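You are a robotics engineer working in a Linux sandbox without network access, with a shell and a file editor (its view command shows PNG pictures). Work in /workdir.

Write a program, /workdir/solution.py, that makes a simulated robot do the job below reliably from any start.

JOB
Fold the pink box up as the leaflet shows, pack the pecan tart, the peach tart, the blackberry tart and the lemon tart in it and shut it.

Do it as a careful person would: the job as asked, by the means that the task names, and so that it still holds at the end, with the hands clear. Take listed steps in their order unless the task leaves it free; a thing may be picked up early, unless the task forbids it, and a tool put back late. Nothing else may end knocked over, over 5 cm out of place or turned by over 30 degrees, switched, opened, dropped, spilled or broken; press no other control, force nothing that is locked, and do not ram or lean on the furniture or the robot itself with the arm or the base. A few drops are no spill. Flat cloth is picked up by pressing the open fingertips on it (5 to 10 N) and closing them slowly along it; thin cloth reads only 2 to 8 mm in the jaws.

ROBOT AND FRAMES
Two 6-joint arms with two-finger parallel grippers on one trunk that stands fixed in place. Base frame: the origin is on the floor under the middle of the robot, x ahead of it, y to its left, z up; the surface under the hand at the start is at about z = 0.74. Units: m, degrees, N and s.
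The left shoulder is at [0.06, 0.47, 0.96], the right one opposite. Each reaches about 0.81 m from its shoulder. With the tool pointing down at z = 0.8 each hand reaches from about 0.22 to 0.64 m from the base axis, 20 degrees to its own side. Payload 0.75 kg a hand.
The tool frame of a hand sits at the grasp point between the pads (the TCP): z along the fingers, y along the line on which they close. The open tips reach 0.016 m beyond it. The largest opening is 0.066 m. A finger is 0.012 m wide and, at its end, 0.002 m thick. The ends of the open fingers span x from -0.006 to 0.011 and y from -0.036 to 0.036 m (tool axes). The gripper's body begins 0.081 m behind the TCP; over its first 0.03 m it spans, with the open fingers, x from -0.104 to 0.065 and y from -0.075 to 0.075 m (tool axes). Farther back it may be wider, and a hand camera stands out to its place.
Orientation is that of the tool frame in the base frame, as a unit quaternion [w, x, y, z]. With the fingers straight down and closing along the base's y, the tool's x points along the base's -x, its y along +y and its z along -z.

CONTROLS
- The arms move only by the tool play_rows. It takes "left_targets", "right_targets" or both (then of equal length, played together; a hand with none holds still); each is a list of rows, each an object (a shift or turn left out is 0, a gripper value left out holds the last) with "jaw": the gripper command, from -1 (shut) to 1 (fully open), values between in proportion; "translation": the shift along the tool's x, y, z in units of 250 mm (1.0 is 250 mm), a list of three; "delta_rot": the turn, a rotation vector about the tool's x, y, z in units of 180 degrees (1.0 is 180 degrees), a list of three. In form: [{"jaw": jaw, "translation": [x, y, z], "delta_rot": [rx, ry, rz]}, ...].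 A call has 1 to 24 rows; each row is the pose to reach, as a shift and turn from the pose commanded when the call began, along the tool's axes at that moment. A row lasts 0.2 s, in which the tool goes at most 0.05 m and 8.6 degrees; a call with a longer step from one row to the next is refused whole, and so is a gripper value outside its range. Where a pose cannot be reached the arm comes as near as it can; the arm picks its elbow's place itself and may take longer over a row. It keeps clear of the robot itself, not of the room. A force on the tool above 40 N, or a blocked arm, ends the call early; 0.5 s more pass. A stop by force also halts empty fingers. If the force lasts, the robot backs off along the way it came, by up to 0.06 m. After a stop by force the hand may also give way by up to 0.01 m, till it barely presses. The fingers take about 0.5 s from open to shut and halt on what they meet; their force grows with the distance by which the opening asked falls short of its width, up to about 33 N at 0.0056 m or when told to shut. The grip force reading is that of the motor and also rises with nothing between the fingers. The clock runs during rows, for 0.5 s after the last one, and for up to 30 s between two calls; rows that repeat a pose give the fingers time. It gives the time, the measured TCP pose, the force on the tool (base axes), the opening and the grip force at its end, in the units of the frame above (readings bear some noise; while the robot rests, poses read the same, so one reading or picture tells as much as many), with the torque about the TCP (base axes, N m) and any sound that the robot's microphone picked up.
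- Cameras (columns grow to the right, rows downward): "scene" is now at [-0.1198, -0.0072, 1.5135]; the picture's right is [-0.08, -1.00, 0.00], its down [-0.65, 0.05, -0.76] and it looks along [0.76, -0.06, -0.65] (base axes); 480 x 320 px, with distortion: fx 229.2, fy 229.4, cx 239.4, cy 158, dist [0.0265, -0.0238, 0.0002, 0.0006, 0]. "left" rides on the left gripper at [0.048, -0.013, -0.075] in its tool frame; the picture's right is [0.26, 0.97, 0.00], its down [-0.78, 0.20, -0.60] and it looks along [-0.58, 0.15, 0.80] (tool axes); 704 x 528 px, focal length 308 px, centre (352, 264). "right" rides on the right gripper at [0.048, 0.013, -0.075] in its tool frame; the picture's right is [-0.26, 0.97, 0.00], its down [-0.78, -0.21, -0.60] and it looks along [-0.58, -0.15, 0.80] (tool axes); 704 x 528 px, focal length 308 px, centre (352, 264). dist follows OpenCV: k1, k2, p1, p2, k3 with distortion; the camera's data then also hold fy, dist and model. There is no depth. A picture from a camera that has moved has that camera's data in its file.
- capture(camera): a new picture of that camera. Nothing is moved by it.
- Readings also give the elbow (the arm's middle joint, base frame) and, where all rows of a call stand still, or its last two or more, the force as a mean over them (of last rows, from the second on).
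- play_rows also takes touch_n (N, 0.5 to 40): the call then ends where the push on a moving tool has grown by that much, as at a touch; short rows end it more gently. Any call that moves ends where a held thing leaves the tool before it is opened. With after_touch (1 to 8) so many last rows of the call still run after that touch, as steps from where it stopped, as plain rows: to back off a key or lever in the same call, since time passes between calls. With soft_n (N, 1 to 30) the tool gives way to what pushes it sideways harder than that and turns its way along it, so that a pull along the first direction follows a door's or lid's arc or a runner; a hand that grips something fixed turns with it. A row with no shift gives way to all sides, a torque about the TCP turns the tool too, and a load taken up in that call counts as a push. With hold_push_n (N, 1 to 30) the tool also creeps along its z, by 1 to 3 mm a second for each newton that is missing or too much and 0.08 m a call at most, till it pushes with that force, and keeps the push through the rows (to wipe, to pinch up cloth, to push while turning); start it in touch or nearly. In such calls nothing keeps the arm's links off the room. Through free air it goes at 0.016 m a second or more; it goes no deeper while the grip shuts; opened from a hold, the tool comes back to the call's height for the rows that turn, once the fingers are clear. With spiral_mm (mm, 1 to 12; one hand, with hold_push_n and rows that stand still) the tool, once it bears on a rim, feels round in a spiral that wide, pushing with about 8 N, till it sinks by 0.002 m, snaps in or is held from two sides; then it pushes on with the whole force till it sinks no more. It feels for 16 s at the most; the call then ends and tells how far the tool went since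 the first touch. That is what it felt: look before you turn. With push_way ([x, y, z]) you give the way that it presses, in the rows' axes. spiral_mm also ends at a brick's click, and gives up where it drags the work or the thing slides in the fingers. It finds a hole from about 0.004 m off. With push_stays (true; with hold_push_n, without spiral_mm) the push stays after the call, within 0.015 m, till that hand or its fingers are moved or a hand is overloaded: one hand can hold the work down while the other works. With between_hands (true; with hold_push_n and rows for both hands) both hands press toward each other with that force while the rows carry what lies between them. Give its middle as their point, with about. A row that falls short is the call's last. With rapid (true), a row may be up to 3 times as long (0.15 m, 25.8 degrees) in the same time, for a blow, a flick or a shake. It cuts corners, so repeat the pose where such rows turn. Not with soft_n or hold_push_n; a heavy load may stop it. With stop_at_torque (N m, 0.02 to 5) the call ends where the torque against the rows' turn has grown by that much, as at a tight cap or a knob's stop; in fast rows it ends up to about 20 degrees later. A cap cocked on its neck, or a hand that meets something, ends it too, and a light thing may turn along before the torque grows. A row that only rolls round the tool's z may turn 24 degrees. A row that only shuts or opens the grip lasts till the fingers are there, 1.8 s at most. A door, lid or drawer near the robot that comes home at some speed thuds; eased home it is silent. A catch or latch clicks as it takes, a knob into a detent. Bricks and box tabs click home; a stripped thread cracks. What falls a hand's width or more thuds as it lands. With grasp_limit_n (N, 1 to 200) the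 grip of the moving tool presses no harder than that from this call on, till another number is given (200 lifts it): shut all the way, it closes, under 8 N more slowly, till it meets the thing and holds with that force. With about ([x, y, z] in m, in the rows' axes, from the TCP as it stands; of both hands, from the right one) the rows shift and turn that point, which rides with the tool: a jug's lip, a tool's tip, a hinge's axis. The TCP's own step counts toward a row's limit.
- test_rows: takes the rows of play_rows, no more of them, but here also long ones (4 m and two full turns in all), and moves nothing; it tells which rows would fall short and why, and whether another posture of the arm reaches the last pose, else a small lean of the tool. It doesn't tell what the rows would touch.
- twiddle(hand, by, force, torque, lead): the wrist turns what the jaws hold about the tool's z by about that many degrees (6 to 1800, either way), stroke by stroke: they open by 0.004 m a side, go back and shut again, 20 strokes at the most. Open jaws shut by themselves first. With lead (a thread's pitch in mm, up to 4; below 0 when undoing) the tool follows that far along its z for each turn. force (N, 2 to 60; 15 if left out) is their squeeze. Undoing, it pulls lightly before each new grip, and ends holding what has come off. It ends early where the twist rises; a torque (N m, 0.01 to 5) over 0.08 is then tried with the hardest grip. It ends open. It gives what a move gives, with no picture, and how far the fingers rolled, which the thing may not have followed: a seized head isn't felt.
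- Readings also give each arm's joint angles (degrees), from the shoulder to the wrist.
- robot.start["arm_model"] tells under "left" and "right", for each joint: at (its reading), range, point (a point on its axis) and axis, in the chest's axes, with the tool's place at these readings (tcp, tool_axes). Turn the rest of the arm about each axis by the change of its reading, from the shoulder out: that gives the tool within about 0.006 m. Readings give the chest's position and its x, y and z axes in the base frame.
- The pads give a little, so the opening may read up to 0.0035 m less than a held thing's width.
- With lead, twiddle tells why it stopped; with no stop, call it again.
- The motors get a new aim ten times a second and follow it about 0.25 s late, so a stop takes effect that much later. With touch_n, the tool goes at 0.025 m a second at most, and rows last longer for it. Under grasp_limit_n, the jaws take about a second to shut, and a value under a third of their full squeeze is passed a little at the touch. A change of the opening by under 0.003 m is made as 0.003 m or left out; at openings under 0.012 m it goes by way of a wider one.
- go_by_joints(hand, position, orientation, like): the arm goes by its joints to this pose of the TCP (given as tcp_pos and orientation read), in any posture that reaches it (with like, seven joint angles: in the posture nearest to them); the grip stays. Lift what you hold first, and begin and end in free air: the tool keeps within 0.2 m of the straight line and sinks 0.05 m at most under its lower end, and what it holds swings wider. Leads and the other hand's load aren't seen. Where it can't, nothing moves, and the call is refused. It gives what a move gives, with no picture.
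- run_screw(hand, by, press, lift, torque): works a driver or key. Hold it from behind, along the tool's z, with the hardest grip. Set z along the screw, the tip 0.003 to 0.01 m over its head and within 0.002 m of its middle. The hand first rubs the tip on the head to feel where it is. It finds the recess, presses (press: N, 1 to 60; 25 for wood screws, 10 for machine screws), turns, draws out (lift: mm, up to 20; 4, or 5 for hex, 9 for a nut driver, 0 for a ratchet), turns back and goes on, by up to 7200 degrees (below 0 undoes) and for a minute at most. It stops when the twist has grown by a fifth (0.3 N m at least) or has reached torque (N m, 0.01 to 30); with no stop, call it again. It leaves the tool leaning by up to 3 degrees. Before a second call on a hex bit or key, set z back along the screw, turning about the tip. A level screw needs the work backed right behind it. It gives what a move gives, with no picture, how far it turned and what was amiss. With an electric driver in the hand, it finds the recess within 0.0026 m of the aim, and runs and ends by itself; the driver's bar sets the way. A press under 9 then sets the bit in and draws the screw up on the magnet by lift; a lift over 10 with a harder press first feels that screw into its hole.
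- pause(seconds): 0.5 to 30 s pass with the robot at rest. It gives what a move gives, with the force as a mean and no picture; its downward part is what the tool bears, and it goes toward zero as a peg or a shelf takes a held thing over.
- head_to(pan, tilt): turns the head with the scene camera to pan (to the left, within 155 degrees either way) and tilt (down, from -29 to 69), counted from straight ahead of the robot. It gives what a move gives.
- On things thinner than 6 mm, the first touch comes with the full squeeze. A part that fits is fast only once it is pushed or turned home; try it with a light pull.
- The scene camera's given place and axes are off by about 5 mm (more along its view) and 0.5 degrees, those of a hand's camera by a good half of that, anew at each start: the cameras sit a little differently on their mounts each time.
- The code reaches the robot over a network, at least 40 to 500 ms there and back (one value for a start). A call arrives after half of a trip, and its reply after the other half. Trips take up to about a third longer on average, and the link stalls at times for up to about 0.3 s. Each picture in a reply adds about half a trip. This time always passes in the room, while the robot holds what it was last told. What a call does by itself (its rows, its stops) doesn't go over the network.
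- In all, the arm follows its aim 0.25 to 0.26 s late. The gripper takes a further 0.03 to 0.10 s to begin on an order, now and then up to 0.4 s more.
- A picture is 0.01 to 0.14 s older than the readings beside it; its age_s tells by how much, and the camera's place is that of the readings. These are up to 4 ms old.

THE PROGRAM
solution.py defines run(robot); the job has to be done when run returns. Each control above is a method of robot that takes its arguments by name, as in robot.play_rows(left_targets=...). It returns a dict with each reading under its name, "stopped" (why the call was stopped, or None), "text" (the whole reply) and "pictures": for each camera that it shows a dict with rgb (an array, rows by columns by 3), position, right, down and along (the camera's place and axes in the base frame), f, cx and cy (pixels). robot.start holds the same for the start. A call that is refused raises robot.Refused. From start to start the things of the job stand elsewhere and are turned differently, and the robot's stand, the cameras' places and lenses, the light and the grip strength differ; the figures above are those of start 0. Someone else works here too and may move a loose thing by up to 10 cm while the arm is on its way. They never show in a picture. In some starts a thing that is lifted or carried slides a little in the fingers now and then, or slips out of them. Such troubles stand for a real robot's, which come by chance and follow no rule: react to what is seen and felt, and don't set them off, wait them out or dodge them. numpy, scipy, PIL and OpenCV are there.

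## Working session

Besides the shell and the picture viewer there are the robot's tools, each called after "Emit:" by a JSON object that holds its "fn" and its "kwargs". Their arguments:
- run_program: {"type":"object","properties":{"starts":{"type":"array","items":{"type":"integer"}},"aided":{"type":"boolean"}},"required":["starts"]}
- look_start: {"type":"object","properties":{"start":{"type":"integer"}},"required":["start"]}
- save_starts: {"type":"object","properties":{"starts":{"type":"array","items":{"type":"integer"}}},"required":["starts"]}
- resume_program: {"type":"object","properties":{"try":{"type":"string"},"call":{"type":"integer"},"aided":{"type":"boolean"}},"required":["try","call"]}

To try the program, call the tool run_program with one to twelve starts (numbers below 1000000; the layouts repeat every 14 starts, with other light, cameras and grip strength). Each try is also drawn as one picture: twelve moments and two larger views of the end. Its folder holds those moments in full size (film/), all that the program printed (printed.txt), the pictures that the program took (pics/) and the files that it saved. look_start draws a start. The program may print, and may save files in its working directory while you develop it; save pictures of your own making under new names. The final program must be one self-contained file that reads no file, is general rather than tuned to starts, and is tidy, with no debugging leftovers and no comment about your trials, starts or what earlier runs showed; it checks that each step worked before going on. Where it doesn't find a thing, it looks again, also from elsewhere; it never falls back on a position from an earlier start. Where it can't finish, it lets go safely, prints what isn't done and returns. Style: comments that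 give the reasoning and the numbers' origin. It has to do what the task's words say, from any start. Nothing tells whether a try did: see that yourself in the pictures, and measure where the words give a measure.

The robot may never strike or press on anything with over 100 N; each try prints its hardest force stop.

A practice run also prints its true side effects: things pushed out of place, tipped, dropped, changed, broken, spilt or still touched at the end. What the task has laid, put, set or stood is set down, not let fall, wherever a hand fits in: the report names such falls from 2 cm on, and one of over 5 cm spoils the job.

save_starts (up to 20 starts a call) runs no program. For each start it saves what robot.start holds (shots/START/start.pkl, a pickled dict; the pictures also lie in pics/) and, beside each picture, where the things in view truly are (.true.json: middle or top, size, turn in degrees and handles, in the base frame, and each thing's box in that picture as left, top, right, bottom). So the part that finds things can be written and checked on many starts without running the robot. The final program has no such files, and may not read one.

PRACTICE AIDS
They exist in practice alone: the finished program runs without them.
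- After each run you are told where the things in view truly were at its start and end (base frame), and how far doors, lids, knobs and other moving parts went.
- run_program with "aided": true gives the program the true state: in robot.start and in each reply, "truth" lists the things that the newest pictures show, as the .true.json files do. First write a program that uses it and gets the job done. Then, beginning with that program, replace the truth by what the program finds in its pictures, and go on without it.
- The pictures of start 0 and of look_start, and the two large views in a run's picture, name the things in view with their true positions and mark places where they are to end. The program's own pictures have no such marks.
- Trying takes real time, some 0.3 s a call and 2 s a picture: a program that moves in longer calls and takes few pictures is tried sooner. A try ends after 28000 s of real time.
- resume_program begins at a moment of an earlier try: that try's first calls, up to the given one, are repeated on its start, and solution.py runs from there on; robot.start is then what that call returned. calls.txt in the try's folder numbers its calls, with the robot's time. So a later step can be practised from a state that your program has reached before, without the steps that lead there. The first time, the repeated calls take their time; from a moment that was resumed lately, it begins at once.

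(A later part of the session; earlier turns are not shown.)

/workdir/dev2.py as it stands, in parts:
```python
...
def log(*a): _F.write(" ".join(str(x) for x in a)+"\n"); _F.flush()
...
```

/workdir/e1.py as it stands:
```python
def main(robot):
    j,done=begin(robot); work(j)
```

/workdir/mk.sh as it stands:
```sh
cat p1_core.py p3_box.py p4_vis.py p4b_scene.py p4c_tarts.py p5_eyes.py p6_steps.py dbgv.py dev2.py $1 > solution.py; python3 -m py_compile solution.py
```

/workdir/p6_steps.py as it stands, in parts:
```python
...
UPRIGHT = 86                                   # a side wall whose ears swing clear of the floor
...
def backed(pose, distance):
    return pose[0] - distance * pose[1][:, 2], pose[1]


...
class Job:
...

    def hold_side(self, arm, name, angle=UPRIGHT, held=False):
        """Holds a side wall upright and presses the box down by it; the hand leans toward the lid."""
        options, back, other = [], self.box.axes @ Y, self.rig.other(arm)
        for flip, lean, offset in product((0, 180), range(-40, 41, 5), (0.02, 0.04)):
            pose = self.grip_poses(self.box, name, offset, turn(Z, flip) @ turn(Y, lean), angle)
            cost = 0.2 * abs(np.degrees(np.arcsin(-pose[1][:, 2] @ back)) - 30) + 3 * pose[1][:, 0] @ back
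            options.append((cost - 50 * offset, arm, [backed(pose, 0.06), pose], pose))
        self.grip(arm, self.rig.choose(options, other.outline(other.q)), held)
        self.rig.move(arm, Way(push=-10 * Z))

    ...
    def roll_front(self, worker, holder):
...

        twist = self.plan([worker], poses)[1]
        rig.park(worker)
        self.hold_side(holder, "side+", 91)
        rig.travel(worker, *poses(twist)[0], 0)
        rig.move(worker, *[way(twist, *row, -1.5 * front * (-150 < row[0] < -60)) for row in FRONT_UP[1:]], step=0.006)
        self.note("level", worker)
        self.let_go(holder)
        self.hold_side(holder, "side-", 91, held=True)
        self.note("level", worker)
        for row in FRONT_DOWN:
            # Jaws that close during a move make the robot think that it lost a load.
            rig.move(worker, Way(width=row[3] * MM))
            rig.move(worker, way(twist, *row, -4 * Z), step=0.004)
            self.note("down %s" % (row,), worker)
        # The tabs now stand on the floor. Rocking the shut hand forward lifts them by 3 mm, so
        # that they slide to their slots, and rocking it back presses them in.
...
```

```bash
cd /workdir && export OMP_NUM_THREADS=1; python3 -u dry.py 13 > dbg/o.txt; wc -l dbg/o.txt; awk 'NR%5==1' dbg/o.txt | cut -c1-200 | tail -14; tail -1 dbg/o.txt
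```

```text
41 dbg/o.txt
move<roll_front<lock_front 32.0 room 27 19 33 [-47.   0. 151.] [ 0.26  0.17 -0.95] [-0.97  0.04 -0.25] [-0.02 -0.5  -0.87] [ 0.01 -0.87  0.5 ]
move<roll_front<lock_front 19.0 room 16 19 33 [-47.  13. 131.] [ 0.26  0.03 -0.97] [-0.97  0.01 -0.26] [-0.02 -0.5  -0.87] [ 0.01 -0.87  0.5 ]
move<roll_front<lock_front 17.0 room 13 18 33 [-55.  17. 149.] [ 0.26 -0.03 -0.97] [-0.97 -0.01 -0.26] [-0.02 -0.5  -0.87] [ 0.01 -0.87  0.5 ]
move<roll_front<lock_front 14.0 room 10 18 33 [-55.  17. 134.] [ 0.26 -0.08 -0.96] [-0.97 -0.02 -0.26] [-0.02 -0.5  -0.87] [ 0.01 -0.87  0.5 ]
move<roll_front<lock_front 18.0 room 14 18 33 [-55.  15. 129.] [ 0.26 -0.08 -0.96] [-0.97 -0.02 -0.26] [-0.02 -0.5  -0.87] [ 0.01 -0.87  0.5 ]
move<roll_front<lock_front 29.0 room 24 18 33 [-55.   2. 137.] [ 0.26 -0.   -0.97] [-0.97 -0.   -0.26] [-0.02 -0.5  -0.87] [ 0.01 -0.87  0.5 ]
move<roll_front<lock_front 24.0 room 18 18 33 [-55.   8. 131.] [ 0.26 -0.08 -0.96] [-0.97 -0.02 -0.26] [-0.02 -0.5  -0.87] [ 0.01 -0.87  0.5 ]
move<let_go<roll_front 33.0 room 28 33 18 [-50.  30. 139.] [-0.02 -0.5  -0.87] [ 0.01 -0.87  0.5 ] [ 0.26  0.   -0.97] [-0.97 -0.   -0.26]
    things:travel<shut<dry=4
    things:travel<shut<dry=4
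```

```bash
cd /workdir && python3 - <<'E'
s=open('p6_steps.py').read()
s=s.replace("def hold_side(self, arm, name, angle=UPRIGHT, held=False):","def hold_side(self, arm, name, angle=UPRIGHT, offset=0.04, held=False):")
s=s.replace("for flip, lean, offset in product((0, 180), range(-40, 41, 5), (0.02, 0.04)):","for flip, lean in product((0, 180), range(-40, 41, 5)):")
s=s.replace("options.append((cost - 50 * offset, arm, [backed(pose, 0.06), pose], pose))","options.append((cost, arm, [backed(pose, 0.06), pose], pose))")
s=s.replace('self.hold_side(holder, "side-", 91, held=True)','self.hold_side(holder, "side-", 91, 0.055, held=True)       # far back, clear of the worker\'s rail')
open('p6_steps.py','w').write(s)
E
sh mk.sh e1.py; cat lg.sh; cat > sm.sh <<'E'
# summary of the newest run's logs: sh sm.sh [run number]
r=${1:-$(ls runs | tail -1 | cut -c1-3)}
for d in runs/${r}_*; do echo "== $d"; grep -E "TROUBLE|GAVE|STOP|Error|File|END|DONE shut|calibration|TEXT" $d/log.txt | grep -v "left the tool" | cut -c1-${2:-230} | head -${3:-14}; grep -E "^CK" $d/log.txt | awk '{printf "%s:%s ",$2,$4}'; echo; done
E
```

```text
d=$(ls -d runs/*_start* | tail -1); [ -n "$3" ] && d=runs/$3
cut -c1-220 $d/log.txt | sed -E "s/${2:-ZZZZ}//g" | head -${1:-60}
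```

Emit:
{"fn": "run_program", "kwargs": {"starts": [8,1], "aided": true}}

```text
start 8: the program ran to its end; ended at 1056 s after 484 calls; force stops 1, the hardest at 40 N; side effects: none; picture: runs/068_start8/film.png
truly, at the start (base frame, m): pink box middle [0.445, 0.049, 0.741], turned 1.0 degrees; pecan tart middle [0.453, -0.267, 0.755], turned -179.0 degrees; pink box inside top [0.445, 0.051, 0.743], turned 1.0 degrees; peach tart middle [0.371, -0.269, 0.755], turned -142.0 degrees; blackberry tart middle [0.455, -0.357, 0.755], turned -105.0 degrees; lemon tart middle [0.373, -0.359, 0.755], turned -68.0 degrees; small baking sheet middle [0.413, -0.313, 0.744], turned -179.0 degrees; pink box left side middle [0.343, 0.048, 0.741], turned to -0.0 degrees (shut 90.0, open 0.0); pink box left front ear middle [0.344, -0.059, 0.741], turned to -0.0 degrees (shut 90.0, open 0.0); pink box left back ear middle [0.342, 0.155, 0.741], turned to 0.0 degrees (shut 90.0, open 0.0); pink box front wall middle [0.446, -0.058, 0.741], turned to -0.0 degrees (shut 90.0, open 0.0); pink box wall top middle [0.446, -0.087, 0.741], turned to -0.0 degrees (shut 90.0, open 0.0); pink box inner wall middle [0.446, -0.115, 0.741], turned to 0.0 degrees (shut 90.0, open 0.0); pink box back wall middle [0.444, 0.157, 0.741], turned to -0.0 degrees (shut 90.0, open 0.0); pink box left lid wing middle [0.351, 0.261, 0.741], turned to 0.0 degrees (shut 90.0, open 0.0); pink box right side middle [0.547, 0.05, 0.741], turned to -0.0 degrees (shut 90.0, open 0.0)
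truly, at the end (base frame, m): pink box middle [0.434, 0.051, 0.742], turned -3.0 degrees; pecan tart middle [0.453, -0.267, 0.755], turned -179.0 degrees; pink box inside top [0.434, 0.053, 0.743], turned -3.0 degrees; peach tart middle [0.371, -0.269, 0.755], turned -142.0 degrees; blackberry tart middle [0.455, -0.357, 0.755], turned -105.0 degrees; lemon tart middle [0.373, -0.359, 0.755], turned -68.0 degrees; pink box lid flap middle [0.448, 0.357, 0.742], turned to 0.1 degrees (shut 90.0, open 0.0); small baking sheet middle [0.413, -0.313, 0.744], turned -179.0 degrees; pink box left lid wing middle [0.352, 0.268, 0.742], turned to 1.3 degrees (shut 90.0, open 0.0); pink box lid middle [0.444, 0.26, 0.741], turned to 0.0 degrees (shut 90.0, open 0.0); pink box left back ear middle [0.356, 0.161, 0.766], turned to -8.0 degrees (shut 90.0, open 0.0); pink box right lid wing middle [0.535, 0.259, 0.742], turned to 0.2 degrees (shut 90.0, open 0.0); pink box back wall middle [0.439, 0.158, 0.742], turned to -0.0 degrees (shut 90.0, open 0.0); pink box right back ear middle [0.519, 0.154, 0.767], turned to -0.5 degrees (shut 90.0, open 0.0); pink box left side middle [0.355, 0.055, 0.767], turned to 84.3 degrees (shut 90.0, open 0.0)
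truly, parts that move: pink box left side turns from 90 (shut) to 0 (open) degrees: -0 at the start, -0 to 144.8 on the way, 84.3 at the end; pink box left front ear turns from 90 (shut) to 0 (open) degrees: -0 at the start, -23.2 to 158.8 on the way, 88.3 at the end; pink box left back ear turns from 90 (shut) to 0 (open) degrees: 0 at the start, -23.1 to 0.2 on the way, -8 at the end; pink box front wall turns from 90 (shut) to 0 (open) degrees: -0 at the start, -0.2 to 90.7 on the way, 52 at the end; pink box wall top turns from 90 (shut) to 0 (open) degrees: -0 at the start, -0.1 to 27.7 on the way, 23.1 at the end; pink box inner wall turns from 90 (shut) to 0 (open) degrees: 0 at the start, -0.1 to 136.2 on the way, 80.7 at the end; pink box back wall turns from 90 (shut) to 0 (open) degrees: -0 at the start, -0.4 to 2.3 on the way, -0 at the end; pink box left lid wing turns from 90 (shut) to 0 (open) degrees: 0 at the start, 0 to 1.6 on the way, 1.3 at the end

start 1: the program ran to its end; ended at 510 s after 247 calls; force stops 1, the hardest at 40 N; side effects: none; picture: runs/068_start1/film.png
truly, at the start (base frame, m): pink box middle [0.434, 0.19, 0.741], turned -159.0 degrees; pecan tart middle [0.645, -0.215, 0.755], turned -143.0 degrees; pink box inside top [0.435, 0.189, 0.743], turned -159.0 degrees; peach tart middle [0.58, -0.264, 0.755], turned -106.0 degrees; blackberry tart middle [0.699, -0.287, 0.755], turned -69.0 degrees; lemon tart middle [0.634, -0.336, 0.755], turned -32.0 degrees; pink box right back ear middle [0.378, 0.054, 0.741], turned to 0.0 degrees (shut 90.0, open 0.0); pink box right side middle [0.339, 0.153, 0.741], turned to -0.0 degrees (shut 90.0, open 0.0); pink box back wall middle [0.473, 0.091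, 0.741], turned to -0.0 degrees (shut 90.0, open 0.0); pink box right lid wing middle [0.426, -0.041, 0.741], turned to 0.0 degrees (shut 90.0, open 0.0); pink box right front ear middle [0.3, 0.253, 0.741], turned to -0.0 degrees (shut 90.0, open 0.0); pink box lid middle [0.511, -0.004, 0.741], turned to 0.0 degrees (shut 90.0, open 0.0); pink box front wall middle [0.395, 0.29, 0.741], turned to -0.0 degrees (shut 90.0, open 0.0); pink box left back ear middle [0.568, 0.128, 0.741], turned to 0.0 degrees (shut 90.0, open 0.0); pink box wall top middle [0.384, 0.317, 0.741], turned to -0.0 degrees (shut 90.0, open 0.0); pink box left side middle [0.529, 0.228, 0.741], turned to -0.0 degrees (shut 90.0, open 0.0)
truly, at the end (base frame, m): pink box middle [0.359, 0.126, 0.742], turned -137.0 degrees; pecan tart middle [0.645, -0.215, 0.755], turned -143.0 degrees; pink box inside top [0.36, 0.125, 0.743], turned -137.0 degrees; peach tart middle [0.58, -0.264, 0.755], turned -106.0 degrees; blackberry tart middle [0.699, -0.287, 0.755], turned -69.0 degrees; lemon tart middle [0.634, -0.336, 0.755], turned -32.0 degrees; pink box left front ear middle [0.347, 0.26, 0.767], turned to -1.2 degrees (shut 90.0, open 0.0); pink box inner wall middle [0.248, 0.247, 0.742], turned to -0.1 degrees (shut 90.0, open 0.0); pink box wall top middle [0.267, 0.226, 0.742], turned to -0.2 degrees (shut 90.0, open 0.0); pink box front wall middle [0.287, 0.205, 0.742], turned to 0.1 degrees (shut 90.0, open 0.0); pink box left side middle [0.419, 0.181, 0.767], turned to 80.2 degrees (shut 90.0, open 0.0); pink box right front ear middle [0.217, 0.142, 0.76], turned to -0.1 degrees (shut 90.0, open 0.0); small baking sheet middle [0.639, -0.275, 0.744], turned -143.0 degrees;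 pink box right lid wing middle [0.435, -0.093, 0.742], turned to 0.4 degrees (shut 90.0, open 0.0); pink box left back ear middle [0.491, 0.102, 0.767], turned to -1.3 degrees (shut 90.0, open 0.0)
truly, parts that move: pink box right back ear turns from 90 (shut) to 0 (open) degrees: 0 at the start, 0 to 0.3 on the way, 0.2 at the end; pink box right side turns from 90 (shut) to 0 (open) degrees: -0 at the start, -0 to 91.4 on the way, 46.7 at the end; pink box back wall turns from 90 (shut) to 0 (open) degrees: -0 at the start, -4.4 to 0.3 on the way, -0 at the end; pink box right lid wing turns from 90 (shut) to 0 (open) degrees: 0 at the start, 0 to 0.5 on the way, 0.4 at the end; pink box right front ear turns from 90 (shut) to 0 (open) degrees: -0 at the start, -0.2 to -0 on the way, -0.1 at the end; pink box lid turns from 90 (shut) to 0 (open) degrees: 0 at the start, -0.2 to 0 on the way, -0.1 at the end; pink box front wall turns from 90 (shut) to 0 (open) degrees: -0 at the start, -0 to 0.8 on the way, 0.1 at the end; pink box left back ear turns from 90 (shut) to 0 (open) degrees: 0 at the start, -12.5 to 0.2 on the way, -1.3 at the end
```

```bash
cd /workdir; sh sm.sh
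```

```text
== runs/068_start1
calibration [np.float64(0.6), np.float64(0.6), np.float64(0.4), np.float64(0.5), np.float64(0.6), np.float64(0.5), np.float64(0.5)] prior 1.7
TROUBLE #120 raise the sides : no way to reach the work @ raise_sides prise straddle plan choose
TROUBLE #225 raise the sides : the side- doesn't stay up @ raise_sides stand_up
   STOP 241 stopped in row 12 (left hand): the force on the tool passed its limit at 40 N (the readings are from after the stop); the commanded pose is now the measured one
TROUBLE #241 raise the sides : the arm was stopped: stopped in row 12 (left hand): the force on the tool passed its limit at 40 N (the readings are from after the stop); the commanded pose is now the measured one @ raise_sides sta
GAVE UP raise the sides
0:24 
== runs/068_start8
calibration [np.float64(0.6), np.float64(0.7), np.float64(0.5), np.float64(0.6), np.float64(0.7), np.float64(0.4), np.float64(0.5), np.float64(0.8)] prior 1.8
TROUBLE #128 raise the sides : no way to reach the work @ raise_sides stand_up straddle plan choose
TROUBLE #244 raise the sides : the side+ doesn't stay up @ raise_sides stand_up
TROUBLE #408 lock the front wall : the box was moved @ lock_front turn_in_front_ears carry grip approach
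   STOP 420 stopped in row 1 (left hand): the force on the tool passed its limit at 40 N (the readings are from after the stop); the commanded pose is now the measured one
TROUBLE #420 lock the front wall : the arm was stopped: stopped in row 1 (left hand): the force on the tool passed its limit at 40 N (the readings are from after the stop); the commanded pose is now the measured one @ lock_front t
TROUBLE #477 lock the front wall : the inner wall's tabs did not click @ lock_front roll_front
GAVE UP lock the front wall
0:23 1:292 2:325 3:391 
```

```bash
cd /workdir && cat > lg.sh <<'E'
# sh lg.sh RUN FROMCALL TOCALL [drop-regex] [width]
d=$(ls -d runs/$1* | tail -1)
awk -v a=${2:-0} -v b=${3:-9999} '/^#[0-9]+/{n=substr($1,2)+0} n>=a&&n<=b' $d/log.txt | sed -E "s/${4:-ZZZZ}//g; s/\.0([ )])/\1/g; s/ +/ /g; s/stopped in row/row/; s/\(the readings.*//" | cut -c1-${5:-170}
E
sh lg.sh 068_start8 0 295 ' (FE|BE)[-+]=-?[0-9]+' | grep -v "^scores\|^calib" | grep -v " t[123][01] \| pinch " | head -75
```

```text
#23 DONE find the things (445 49 1) 
CK 0 call 23 t 49.1
LOOK9 (444.2 50.4 0.6) sup 128/130 sd | true (445 49 1) 
LOOK10 (430.7 179.8 0.7) sup 106/108 sd | true (431 179 0) 
LOOK11 (430.6 179.8 0.5) sup 75/75 sd | true (431 179 0) 
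LOOK12 (428.5 201.4 0.4) sup 78/78 sd | true (428 201 0) 
LOOK13 (428 201.5 0.3) sup 138/140 sd 1.2 | true (428 201 0) 
#44 t42 L e[ 0.4 -0.1 -0.2] F[-16 5 32] w56.2 (429 200 -1) S-=51
LOOK14 (431.1 199.4 -0.6) S-=24 sup 126/144 sd 1.2 | true (431 200 -1) S-=24
#55 t42 L e[ 0.9 0.8 -0.5] F[-16 6 31] w47.6 (433 198 -1) S-=78
LOOK15 (443.1 198.1 -0.6) S-=41 sup 106/119 sd 0.9 | true (443 198 -1) S-=41
LOOK16 (442.1 199.2 -0.7) S+=-1 sup 113/115 sd 1.1 | true (443 198 -1) 
LOOK17 (425.8 195.9 0.6) sup 104/106 sd 1.9 | true (425 195 1) 
LOOK18 (407.2 193.7 2.2) sup 114/115 sd 1.9 | true (407 194 2) 
LOOK19 (391.2 191.9 4.7) S+=4 sup 110/112 sd 1.9 | true (391 191 5) S+=4
#100 t42 L e[1.1 2.8 0.2] F[ 8 -2 27] w50.3 (369 188 7) S+=48 S-=40
LOOK20 (366.4 188.6 7.2) S+=21 sup 90/103 sd 1.4 | true (366 188 7) S+=23
LOOK21 (367 188.1 7.1) S+=21 sup 103/111 sd 1.6 | true (366 188 7) S+=23
#114 t42 L e[0.8 3. 0.7] F[ 5 3 27] w44.1 (345 185 9) S+=63 S-=40
LOOK22 (348.9 185.8 8.2) S+=32 sup 91/112 sd 1.1 | true (349 186 8) S+=33
LOOK23 (338.2 184.8 9.5) S+=52 sup 90/100 sd 0.7 | true (338 184 10) S+=53
TROUBLE #128 raise the sides : no way to reach the work @ raise_sides stand_up straddle plan choose
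#129 state (338 184 10) S+=53 S-=40
LOOK24 FAILED (337.5 184.6 9.4) S+=50 S-=41 sup 105/106 sd 8.6 10 10 10 2 10 | true (338 184 10) S+=53 S-=40
LOOK25 (337.8 186.2 9.6) S+=52 S-=40 sup 206/226 sd 0.4 1.7 0.4 1.2 0.4 1.7 | true (338 184 10) S+=53 S-=40
LOOK26 (338.3 185.1 9.6) sup 127/134 sd | true (338 184 10) 
LOOK27 (420.9 199.5 9.3) sup 124/128 sd | true (420 198 9) 
LOOK28 (420.3 198.4 9.2) S-=40 sup 108/122 sd 1 | true (420 198 9) S-=40
LOOK29 (425 196 8) S-=48 sup 114/128 sd 0.8 | true (424 196 8) S-=48
LOOK30 (425 195.5 8) S-=48 sup 109/123 sd 0.9 | true (424 196 8) S-=48
#157 most 142 inset 27 L e[-3.6 -1.2 0.3] F[-11 4 24] w20.3 (427 197 8) S+=53 S-=114
LOOK31 (432.4 200.8 8.6) S-=64 sup 170/207 sd 0.4 | true (432 199 9) S-=64
LOOK32 (432 198.4 8.6) S-=64 sup 118/127 sd 0.6 | true (432 199 9) S-=64
#168 most 153 inset 39 L e[-4.5 -2.1 0.4] F[-7 2 21] w25 (432 199 8) S+=53 S-=138
LOOK33 FAILED (441.6 201.1 8.7) S-=86 sup 97/232 sd 10 | true (437 202 9) S-=78
LOOK34 FAILED (437.5 202.6 8.7) S-=86 sup 99/227 sd 10 | true (437 202 9) S-=78
LOOK35 (436.6 203.8 8.8) S-=77 sup 207/224 sd 0.5 | true (437 202 9) S-=78
LOOK36 (436.8 202.7 8.7) S-=78 sup 159/165 sd 0.6 | true (437 202 9) S-=78
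#183 most 168 inset 48 L e[-7.3 0.2 1.1] F[-10 4 23] w20.7 (444 204 10) S+=53 S-=145
LOOK37 (451.6 207.4 10.5) S-=84 sup 168/180 sd 0.3 | true (451 207 11) S-=84
LOOK38 (451.8 205.7 10.6) S+=52 sup 97/108 sd 0.9 | true (451 207 11) S+=53
#194 most 142 inset 29 L e[2.8 5.5 0.4] F[ 6 -1 7] w22.6 (436 206 10) S+=102 S-=84
LOOK39 (435.4 206.1 10.1) S+=57 sup 135/145 sd 0.6 | true (435 205 10) S+=58
LOOK40 (435.4 204.4 10.4) S+=57 sup 97/108 sd 0.8 | true (435 205 10) S+=58
#204 most 150 inset 33 L e[2.1 5.1 0.2] F[ 7 -3 6] w20.7 (421 206 10) S+=109 S-=83
LOOK41 (418.8 203.5 9.3) S+=63 sup 141/151 sd 0.5 | true (418 204 9) S+=62
LOOK42 (418.9 203.7 9.5) S+=62 sup 94/109 sd 0.7 | true (418 204 9) S+=62
#214 most 153 inset 37 L e[1.9 4.8 0.4] F[ 5 -2 7] w21.5 (404 205 9) S+=112 S-=83
LOOK43 (401.4 202.8 8.2) S+=64 sup 143/151 sd 0.7 | true (401 203 8) S+=65
LOOK44 (401.7 202.8 8.3) S+=64 sup 98/109 sd 0.7 | true (401 203 8) S+=65
#224 most 150 inset 39 L e[2.6 4.9 0.3] F[ 6 -2 12] w24.2 (388 204 7) S+=112 S-=83
LOOK45 FAILED (384.3 201.8 6.8) S+=84 sup 87/96 sd 0.5 | true (384 203 7) S+=65
LOOK46 (383.9 203.4 7.1) S+=66 sup 210/268 sd 0.4 | true (384 203 7) S+=65
LOOK47 (384.9 202 7) S+=65 sup 102/109 sd 0.7 | true (384 203 7) S+=65
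#237 most 158 inset 40 L e[5.5 4.4 0.5] F[ 7 -2 16] w21.8 (373 203 7) S+=120 S-=83
LOOK48 FAILED (384.9 202 7) S+=89 sup 36/217 sd 0.6 | true (367 202 6) S+=69
LOOK49 (367.1 203.2 6.4) S+=70 sup 210/271 sd 0.3 | true (367 202 6) S+=69
TROUBLE #244 raise the sides : the side+ doesn't stay up @ raise_sides stand_up
#245 state (367 202 6) S+=69 S-=83
LOOK50 FAILED (368.3 202.8 6.5) S+=70 S-=82 sup 99/102 sd 9.6 10 5.7 10 10 10 | true (367 202 6) S+=69 S-=83
LOOK51 (367.8 204.3 6.4) S+=70 S-=84 sup 260/268 sd 0.4 0.3 0.5 0.6 0.5 0.3 | true (367 202 6) S+=69 S-=83
LOOK52 (367.2 201.3 6.3) S+=69 sup 112/112 sd 0.6 | true (367 202 6) S+=69
#259 most 153 inset 43 L e[3.7 3.1 0.7] F[ 5 0 17] w26.9 (359 204 6) S+=127 S-=83
LOOK53 (355 201.3 5.7) S+=73 sup 144/184 sd 0.4 | true (355 203 6) S+=74
LOOK54 (355 201.4 5.9) S+=74 sup 106/112 sd 0.6 | true (355 203 6) S+=74
#270 most 166 inset 47 L e[7.3 2. 1. ] F[ 7 -1 17] w21.5 (345 204 4) S+=140 S-=82
LOOK55 FAILED (355 201.4 5.9) S+=94 sup 2/182 sd 0.4 | true (338 204 4) S+=81
LOOK56 FAILED (355 201.4 5.9) S+=94 sup 9/259 sd 10 | true (338 204 4) S+=81
LOOK57 (338.8 205.6 4) S+=81 sup 174/193 sd 0.5 | true (338 204 4) S+=81
LOOK58 (338.1 202.4 4.1) S+=80 sup 82/93 sd 0.6 | true (338 204 4) S+=81
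#285 most 166 inset 48 L e[7.1 3. 1.5] F[ 7 -2 16] w21.8 (329 205 3) S+=142 S-=82
LOOK59 FAILED (338.1 202.4 4.1) S+=94 sup 1/178 sd 0.4 | true (322 204 3) S+=83
LOOK60 (323 205.9 3) S+=84 sup 218/231 sd 0.3 | true (322 204 3) S+=83
#292 DONE raise the sides (322 204 3) S+=83 S-=82
CK 1 call 292 t 638.6
```

```bash
cd /workdir && wc -l p*.py dev2.py dbgv.py e1.py && cat mk.sh sm.sh lg.sh e1.py
```

```text
   408 p1_core.py
    99 p3_box.py
   307 p4_vis.py
   114 p4b_scene.py
    61 p4c_tarts.py
   235 p5_eyes.py
   743 p6_steps.py
    18 pl.py
    88 dev2.py
    21 dbgv.py
     2 e1.py
  2096 total
cat p1_core.py p3_box.py p4_vis.py p4b_scene.py p4c_tarts.py p5_eyes.py p6_steps.py dbgv.py dev2.py $1 > solution.py; python3 -m py_compile solution.py
# summary of the newest run's logs: sh sm.sh [run number]
r=${1:-$(ls runs | tail -1 | cut -c1-3)}
for d in runs/${r}_*; do echo "== $d"; grep -E "TROUBLE|GAVE|STOP|Error|File|END|DONE shut|calibration|TEXT" $d/log.txt | grep -v "left the tool" | cut -c1-${2:-230} | head -${3:-14}; grep -E "^CK" $d/log.txt | awk '{printf "%s:%s ",$2,$4}'; echo; done
# sh lg.sh RUN FROMCALL TOCALL [drop-regex] [width]
d=$(ls -d runs/$1* | tail -1)
awk -v a=${2:-0} -v b=${3:-9999} '/^#[0-9]+/{n=substr($1,2)+0} n>=a&&n<=b' $d/log.txt | sed -E "s/${4:-ZZZZ}//g; s/\.0([ )])/\1/g; s/ +/ /g; s/stopped in row/row/; s/\(the readings.*//" | cut -c1-${5:-170}
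def main(robot):
    j,done=begin(robot); work(j)
```

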